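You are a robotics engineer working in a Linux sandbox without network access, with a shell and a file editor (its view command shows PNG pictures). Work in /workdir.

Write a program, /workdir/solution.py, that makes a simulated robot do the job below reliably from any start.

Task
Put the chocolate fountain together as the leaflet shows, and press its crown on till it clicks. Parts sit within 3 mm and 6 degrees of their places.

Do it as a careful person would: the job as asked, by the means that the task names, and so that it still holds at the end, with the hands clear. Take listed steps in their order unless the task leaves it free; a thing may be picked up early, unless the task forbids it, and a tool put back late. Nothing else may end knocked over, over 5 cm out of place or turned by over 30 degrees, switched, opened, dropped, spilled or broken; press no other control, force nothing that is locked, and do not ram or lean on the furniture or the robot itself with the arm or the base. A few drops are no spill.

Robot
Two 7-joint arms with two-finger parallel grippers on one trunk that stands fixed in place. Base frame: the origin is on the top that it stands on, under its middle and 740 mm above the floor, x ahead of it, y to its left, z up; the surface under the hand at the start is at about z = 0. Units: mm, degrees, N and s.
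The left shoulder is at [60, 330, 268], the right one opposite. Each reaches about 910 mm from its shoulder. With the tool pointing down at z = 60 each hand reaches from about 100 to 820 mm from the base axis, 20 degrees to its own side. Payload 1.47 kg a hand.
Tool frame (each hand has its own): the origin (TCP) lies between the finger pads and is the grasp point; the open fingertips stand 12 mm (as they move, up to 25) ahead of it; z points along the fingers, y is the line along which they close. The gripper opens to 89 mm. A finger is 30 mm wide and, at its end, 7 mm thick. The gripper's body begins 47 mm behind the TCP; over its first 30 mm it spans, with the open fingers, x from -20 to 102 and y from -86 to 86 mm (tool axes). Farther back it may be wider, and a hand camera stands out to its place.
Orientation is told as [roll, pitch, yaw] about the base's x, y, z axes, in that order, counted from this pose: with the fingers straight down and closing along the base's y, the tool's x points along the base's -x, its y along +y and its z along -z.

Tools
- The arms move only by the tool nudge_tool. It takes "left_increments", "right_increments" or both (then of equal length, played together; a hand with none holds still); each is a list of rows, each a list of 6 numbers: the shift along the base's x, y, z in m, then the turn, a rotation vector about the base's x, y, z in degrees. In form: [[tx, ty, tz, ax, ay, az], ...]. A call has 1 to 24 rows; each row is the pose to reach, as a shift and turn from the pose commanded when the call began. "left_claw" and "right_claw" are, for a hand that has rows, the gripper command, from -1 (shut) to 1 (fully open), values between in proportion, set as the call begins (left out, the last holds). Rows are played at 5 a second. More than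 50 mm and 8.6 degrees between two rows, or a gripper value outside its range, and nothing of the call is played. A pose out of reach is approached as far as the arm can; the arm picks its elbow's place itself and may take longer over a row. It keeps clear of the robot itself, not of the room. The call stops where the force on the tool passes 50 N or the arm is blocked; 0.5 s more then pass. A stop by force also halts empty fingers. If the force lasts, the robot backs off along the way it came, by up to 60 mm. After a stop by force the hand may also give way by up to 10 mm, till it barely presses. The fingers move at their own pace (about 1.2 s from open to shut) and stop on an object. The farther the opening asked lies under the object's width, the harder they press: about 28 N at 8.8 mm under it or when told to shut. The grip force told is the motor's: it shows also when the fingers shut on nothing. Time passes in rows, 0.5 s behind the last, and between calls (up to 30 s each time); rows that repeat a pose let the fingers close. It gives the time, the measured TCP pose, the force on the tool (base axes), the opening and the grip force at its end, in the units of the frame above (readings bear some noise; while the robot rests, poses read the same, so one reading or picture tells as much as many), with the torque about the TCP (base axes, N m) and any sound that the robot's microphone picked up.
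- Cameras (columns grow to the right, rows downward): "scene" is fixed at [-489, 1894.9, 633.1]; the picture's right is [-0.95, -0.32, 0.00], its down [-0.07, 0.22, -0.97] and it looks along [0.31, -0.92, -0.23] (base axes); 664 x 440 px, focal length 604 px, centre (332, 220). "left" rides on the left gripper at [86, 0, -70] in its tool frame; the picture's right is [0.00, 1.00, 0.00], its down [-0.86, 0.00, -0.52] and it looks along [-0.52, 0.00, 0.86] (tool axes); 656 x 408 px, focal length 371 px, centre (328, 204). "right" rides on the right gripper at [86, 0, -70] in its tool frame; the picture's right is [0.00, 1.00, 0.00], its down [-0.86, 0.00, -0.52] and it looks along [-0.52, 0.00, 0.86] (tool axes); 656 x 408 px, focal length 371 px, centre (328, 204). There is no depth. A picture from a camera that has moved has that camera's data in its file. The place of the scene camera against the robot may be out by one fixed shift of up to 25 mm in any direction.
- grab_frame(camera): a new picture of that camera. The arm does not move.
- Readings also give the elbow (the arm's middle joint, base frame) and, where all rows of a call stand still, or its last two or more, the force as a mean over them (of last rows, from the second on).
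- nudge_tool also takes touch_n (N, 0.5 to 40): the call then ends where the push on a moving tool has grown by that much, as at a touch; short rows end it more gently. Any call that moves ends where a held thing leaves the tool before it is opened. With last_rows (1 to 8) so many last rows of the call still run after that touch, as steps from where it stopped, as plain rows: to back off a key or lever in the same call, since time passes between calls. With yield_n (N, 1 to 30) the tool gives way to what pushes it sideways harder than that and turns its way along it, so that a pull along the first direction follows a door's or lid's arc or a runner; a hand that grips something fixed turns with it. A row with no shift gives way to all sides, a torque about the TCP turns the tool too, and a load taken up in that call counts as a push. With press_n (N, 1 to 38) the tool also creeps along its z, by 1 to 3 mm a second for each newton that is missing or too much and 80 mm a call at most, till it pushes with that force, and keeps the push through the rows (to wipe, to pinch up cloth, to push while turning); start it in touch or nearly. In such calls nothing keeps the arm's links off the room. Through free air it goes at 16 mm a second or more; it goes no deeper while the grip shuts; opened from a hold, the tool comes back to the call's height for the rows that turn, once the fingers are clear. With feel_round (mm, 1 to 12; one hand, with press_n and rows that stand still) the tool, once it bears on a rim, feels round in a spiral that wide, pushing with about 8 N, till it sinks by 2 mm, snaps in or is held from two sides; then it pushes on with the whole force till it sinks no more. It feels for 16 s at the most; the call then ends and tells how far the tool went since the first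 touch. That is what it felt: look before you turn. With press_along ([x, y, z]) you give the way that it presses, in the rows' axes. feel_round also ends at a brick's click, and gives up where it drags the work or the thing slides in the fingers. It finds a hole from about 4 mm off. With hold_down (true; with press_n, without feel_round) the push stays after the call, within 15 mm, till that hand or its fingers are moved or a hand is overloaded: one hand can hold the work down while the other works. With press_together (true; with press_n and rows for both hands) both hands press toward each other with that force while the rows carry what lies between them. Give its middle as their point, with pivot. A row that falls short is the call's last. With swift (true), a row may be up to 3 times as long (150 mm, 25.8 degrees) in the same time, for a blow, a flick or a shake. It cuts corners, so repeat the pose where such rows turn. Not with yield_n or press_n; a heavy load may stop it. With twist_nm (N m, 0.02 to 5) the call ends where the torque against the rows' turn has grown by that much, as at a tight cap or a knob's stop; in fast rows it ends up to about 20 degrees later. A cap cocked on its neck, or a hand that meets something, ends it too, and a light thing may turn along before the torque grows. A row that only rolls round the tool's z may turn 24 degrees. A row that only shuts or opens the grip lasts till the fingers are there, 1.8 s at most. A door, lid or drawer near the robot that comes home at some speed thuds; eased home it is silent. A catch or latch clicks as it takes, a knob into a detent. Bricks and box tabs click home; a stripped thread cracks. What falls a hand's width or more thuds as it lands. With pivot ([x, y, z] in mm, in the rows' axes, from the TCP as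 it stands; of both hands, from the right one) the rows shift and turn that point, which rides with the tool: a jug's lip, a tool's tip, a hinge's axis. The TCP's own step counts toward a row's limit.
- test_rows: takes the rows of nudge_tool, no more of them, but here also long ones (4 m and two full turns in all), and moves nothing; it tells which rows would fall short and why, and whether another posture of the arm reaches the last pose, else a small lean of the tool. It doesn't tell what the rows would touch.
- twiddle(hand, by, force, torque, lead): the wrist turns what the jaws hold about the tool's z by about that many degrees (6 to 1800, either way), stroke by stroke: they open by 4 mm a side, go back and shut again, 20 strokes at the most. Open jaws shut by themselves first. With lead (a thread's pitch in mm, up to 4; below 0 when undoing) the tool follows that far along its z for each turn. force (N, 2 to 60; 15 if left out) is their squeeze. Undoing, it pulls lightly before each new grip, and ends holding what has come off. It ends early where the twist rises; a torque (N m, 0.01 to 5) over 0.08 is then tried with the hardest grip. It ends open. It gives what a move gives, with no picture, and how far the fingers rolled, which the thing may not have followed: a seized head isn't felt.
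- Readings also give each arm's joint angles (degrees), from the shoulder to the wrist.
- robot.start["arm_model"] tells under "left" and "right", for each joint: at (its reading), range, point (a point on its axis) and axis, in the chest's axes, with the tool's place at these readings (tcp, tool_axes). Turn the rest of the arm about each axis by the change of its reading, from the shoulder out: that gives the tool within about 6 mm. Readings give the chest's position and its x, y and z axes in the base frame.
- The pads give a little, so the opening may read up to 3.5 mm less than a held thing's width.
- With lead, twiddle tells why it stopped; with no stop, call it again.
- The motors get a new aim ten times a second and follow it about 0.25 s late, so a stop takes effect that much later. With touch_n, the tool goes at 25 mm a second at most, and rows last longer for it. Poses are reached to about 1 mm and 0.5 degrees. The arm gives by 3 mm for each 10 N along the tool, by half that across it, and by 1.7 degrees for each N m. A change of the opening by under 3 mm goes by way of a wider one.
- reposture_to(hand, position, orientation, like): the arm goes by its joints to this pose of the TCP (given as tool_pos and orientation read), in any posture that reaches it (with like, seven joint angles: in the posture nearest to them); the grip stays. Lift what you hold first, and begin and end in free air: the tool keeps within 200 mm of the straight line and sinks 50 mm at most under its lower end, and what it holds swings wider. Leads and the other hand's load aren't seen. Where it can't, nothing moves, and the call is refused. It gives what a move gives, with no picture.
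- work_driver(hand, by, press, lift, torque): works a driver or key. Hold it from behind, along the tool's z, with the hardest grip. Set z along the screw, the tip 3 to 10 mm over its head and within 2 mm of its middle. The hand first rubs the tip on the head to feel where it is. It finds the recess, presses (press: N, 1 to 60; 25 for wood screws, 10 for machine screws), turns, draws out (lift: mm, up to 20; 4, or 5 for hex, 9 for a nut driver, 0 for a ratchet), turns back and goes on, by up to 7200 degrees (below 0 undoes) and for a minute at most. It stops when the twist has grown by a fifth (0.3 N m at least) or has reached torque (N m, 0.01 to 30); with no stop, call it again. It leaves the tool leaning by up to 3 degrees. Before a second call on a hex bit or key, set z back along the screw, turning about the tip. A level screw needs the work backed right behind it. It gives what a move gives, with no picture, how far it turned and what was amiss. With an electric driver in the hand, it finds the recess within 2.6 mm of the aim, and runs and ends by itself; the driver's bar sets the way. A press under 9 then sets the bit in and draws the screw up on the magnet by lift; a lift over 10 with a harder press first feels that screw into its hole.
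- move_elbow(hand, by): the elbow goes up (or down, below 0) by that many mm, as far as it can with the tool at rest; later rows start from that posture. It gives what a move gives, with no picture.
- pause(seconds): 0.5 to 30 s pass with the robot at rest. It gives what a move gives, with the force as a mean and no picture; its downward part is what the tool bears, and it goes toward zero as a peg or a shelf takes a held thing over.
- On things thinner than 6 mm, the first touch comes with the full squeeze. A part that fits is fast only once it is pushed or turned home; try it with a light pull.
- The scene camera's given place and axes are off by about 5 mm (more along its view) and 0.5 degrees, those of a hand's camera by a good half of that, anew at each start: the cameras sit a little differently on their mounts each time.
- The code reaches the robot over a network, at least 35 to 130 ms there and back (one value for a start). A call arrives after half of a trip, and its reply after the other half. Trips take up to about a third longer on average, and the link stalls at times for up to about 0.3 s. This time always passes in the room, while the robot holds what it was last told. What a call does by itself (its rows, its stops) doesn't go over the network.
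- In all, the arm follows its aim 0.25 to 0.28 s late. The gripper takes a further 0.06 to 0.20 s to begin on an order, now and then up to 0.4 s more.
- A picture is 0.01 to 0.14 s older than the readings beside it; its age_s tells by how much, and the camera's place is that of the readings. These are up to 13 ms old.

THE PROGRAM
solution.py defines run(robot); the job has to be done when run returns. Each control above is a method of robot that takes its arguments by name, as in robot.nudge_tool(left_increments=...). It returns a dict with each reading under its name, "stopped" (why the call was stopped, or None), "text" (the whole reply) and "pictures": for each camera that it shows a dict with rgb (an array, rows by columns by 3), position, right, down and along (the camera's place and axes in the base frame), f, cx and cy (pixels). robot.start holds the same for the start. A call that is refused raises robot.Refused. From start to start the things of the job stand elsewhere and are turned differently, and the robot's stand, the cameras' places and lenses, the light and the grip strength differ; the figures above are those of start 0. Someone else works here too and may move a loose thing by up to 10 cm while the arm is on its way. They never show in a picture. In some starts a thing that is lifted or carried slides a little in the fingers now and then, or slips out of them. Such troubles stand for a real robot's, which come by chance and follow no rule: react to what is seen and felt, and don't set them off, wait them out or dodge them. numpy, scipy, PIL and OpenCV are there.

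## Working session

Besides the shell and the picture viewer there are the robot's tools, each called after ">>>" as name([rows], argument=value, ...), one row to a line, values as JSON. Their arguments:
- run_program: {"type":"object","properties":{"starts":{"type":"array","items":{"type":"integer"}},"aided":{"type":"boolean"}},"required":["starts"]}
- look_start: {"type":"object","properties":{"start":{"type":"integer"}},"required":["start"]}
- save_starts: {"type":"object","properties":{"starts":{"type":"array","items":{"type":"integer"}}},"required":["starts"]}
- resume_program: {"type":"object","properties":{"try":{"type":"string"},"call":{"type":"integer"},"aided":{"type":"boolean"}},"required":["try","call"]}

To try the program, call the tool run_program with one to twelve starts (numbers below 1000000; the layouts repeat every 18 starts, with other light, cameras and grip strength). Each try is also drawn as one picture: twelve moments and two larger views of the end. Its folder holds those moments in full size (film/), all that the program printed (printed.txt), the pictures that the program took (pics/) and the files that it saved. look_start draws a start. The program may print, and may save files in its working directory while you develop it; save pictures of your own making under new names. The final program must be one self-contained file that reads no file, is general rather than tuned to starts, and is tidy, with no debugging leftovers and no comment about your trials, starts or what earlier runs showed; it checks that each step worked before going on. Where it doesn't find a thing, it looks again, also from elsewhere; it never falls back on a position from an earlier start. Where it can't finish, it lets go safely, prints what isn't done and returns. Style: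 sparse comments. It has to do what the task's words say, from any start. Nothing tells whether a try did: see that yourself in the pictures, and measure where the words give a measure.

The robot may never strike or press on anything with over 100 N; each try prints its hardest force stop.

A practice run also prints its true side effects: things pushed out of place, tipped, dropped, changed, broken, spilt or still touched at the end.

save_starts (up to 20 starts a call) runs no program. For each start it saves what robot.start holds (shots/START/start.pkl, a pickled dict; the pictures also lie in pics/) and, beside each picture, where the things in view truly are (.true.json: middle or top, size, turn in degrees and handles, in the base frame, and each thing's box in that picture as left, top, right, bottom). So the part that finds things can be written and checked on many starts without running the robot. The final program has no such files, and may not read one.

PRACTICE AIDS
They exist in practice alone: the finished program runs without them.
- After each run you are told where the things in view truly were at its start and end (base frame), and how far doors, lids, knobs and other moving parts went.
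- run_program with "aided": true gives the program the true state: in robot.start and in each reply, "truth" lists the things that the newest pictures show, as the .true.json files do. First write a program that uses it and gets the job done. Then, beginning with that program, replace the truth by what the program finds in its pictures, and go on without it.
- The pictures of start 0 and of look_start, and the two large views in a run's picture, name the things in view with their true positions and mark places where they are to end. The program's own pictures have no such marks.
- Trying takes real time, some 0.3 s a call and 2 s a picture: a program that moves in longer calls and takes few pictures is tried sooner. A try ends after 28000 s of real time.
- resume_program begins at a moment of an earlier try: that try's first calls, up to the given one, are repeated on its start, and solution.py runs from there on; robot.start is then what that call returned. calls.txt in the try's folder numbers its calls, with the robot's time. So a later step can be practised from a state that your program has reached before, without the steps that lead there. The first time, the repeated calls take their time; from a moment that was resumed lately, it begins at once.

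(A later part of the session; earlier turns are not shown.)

View /workdir/runs/027_start212/film.png

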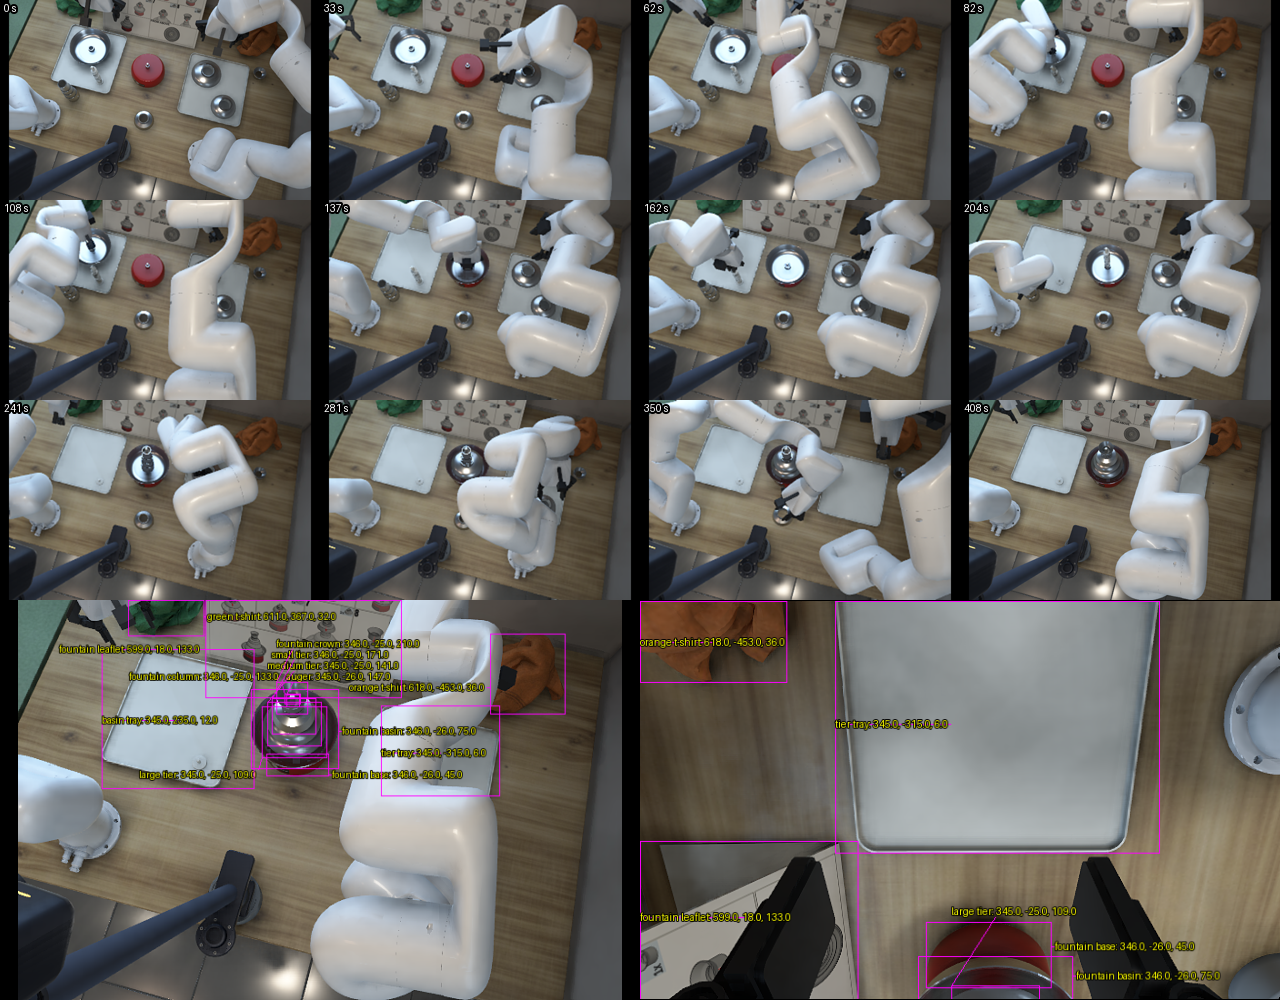

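View /workdir/runs/027_start213/film.png

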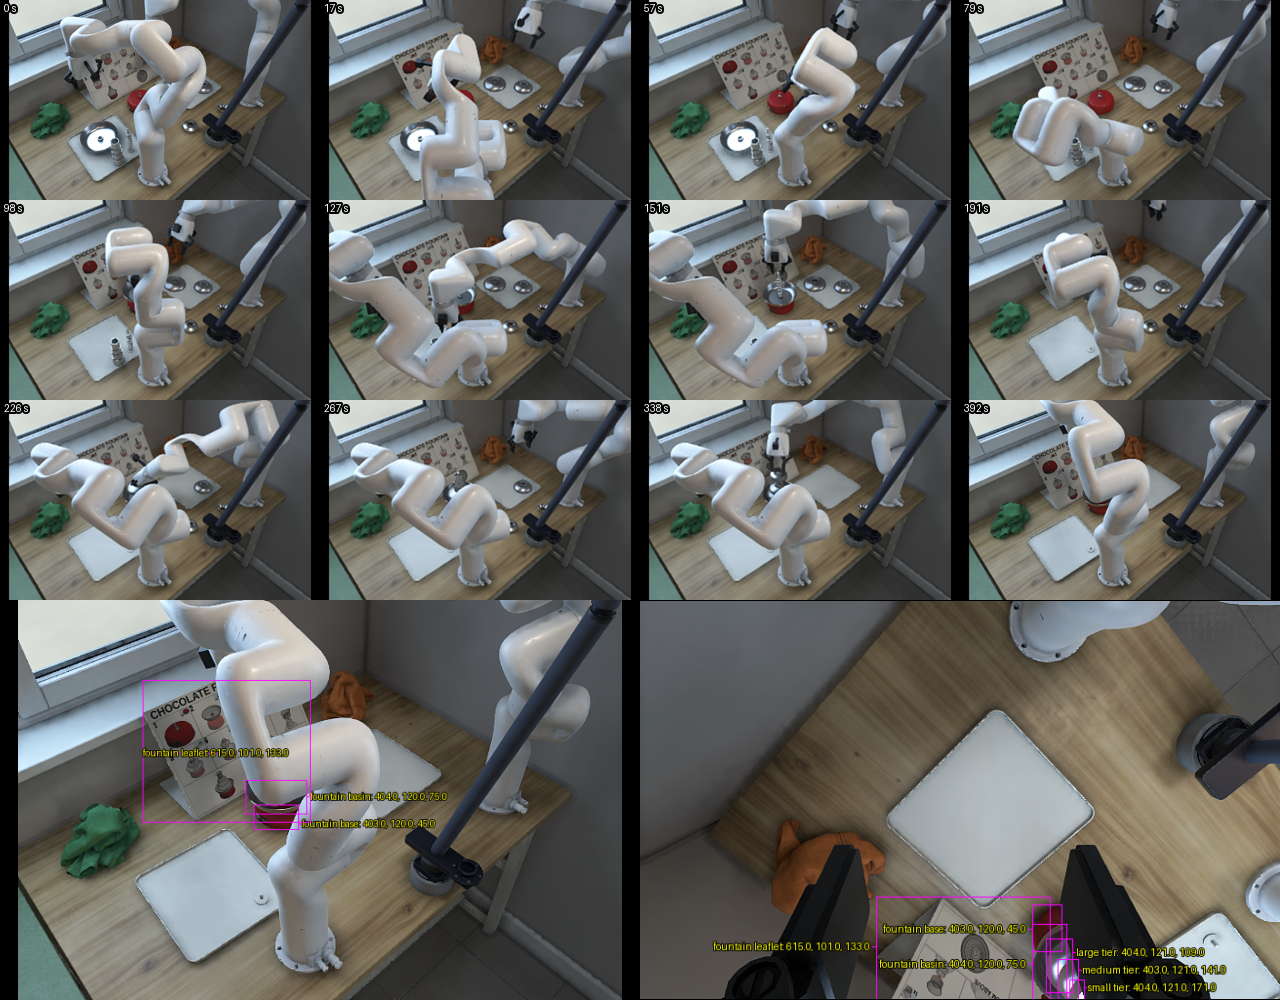

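```bash
cd /workdir && cmp solution.py runs/027_start217/solution.py && cmp solution.py runs/026_start200/solution.py && echo same && grep -n -E "open\(|pickle|truth|imwrite|imread|np\.(load|save)|TODO|debug" solution.py; grep -n "^import\|^from" solution.py; grep -c "#" solution.py; for d in runs/026_start* runs/027_start*; do echo "$d: $(tr '\n' '|' < $d/printed.txt)"; done
```

```text
same
2:import collections
3:import contextlib
4:import copy
5:import itertools
6:import re
8:import cv2
9:import numpy as np
10:from scipy.spatial.transform import Rotation
35
runs/026_start200: Trying again: the basin slipped out of the fingers.|Trying again: the small tier has moved.|The fountain is assembled and its crown has clicked.|
runs/026_start201: The fountain is assembled and its crown has clicked.|
runs/026_start202: The fountain is assembled and its crown has clicked.|
runs/026_start203: Trying again: the left hand fell short.|Trying again: the large tier slipped out of the fingers.|Trying again: the large tier has moved.|The fountain is assembled and its crown has clicked.|
runs/026_start204: The fountain is assembled and its crown has clicked.|
runs/026_start205: Trying again: the large tier has moved.|The fountain is assembled and its crown has clicked.|
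runs/026_start206: The fountain is assembled and its crown has clicked.|
runs/026_start207: The fountain is assembled and its crown has clicked.|
runs/026_start208: The fountain is assembled and its crown has clicked.|
runs/026_start209: The fountain is assembled and its crown has clicked.|
runs/027_start210: The fountain is assembled and its crown has clicked.|
runs/027_start211: The fountain is assembled and its crown has clicked.|
runs/027_start212: Trying again: the basin slipped out of the fingers.|Trying again: the medium tier has moved.|The fountain is assembled and its crown has clicked.|
runs/027_start213: Trying again: the medium tier slipped out of the fingers.|The fountain is assembled and its crown has clicked.|
runs/027_start214: The fountain is assembled and its crown has clicked.|
runs/027_start215: The fountain is assembled and its crown has clicked.|
runs/027_start216: The fountain is assembled and its crown has clicked.|
runs/027_start217: Trying again: the large tier has moved.|The fountain is assembled and its crown has clicked.|
```

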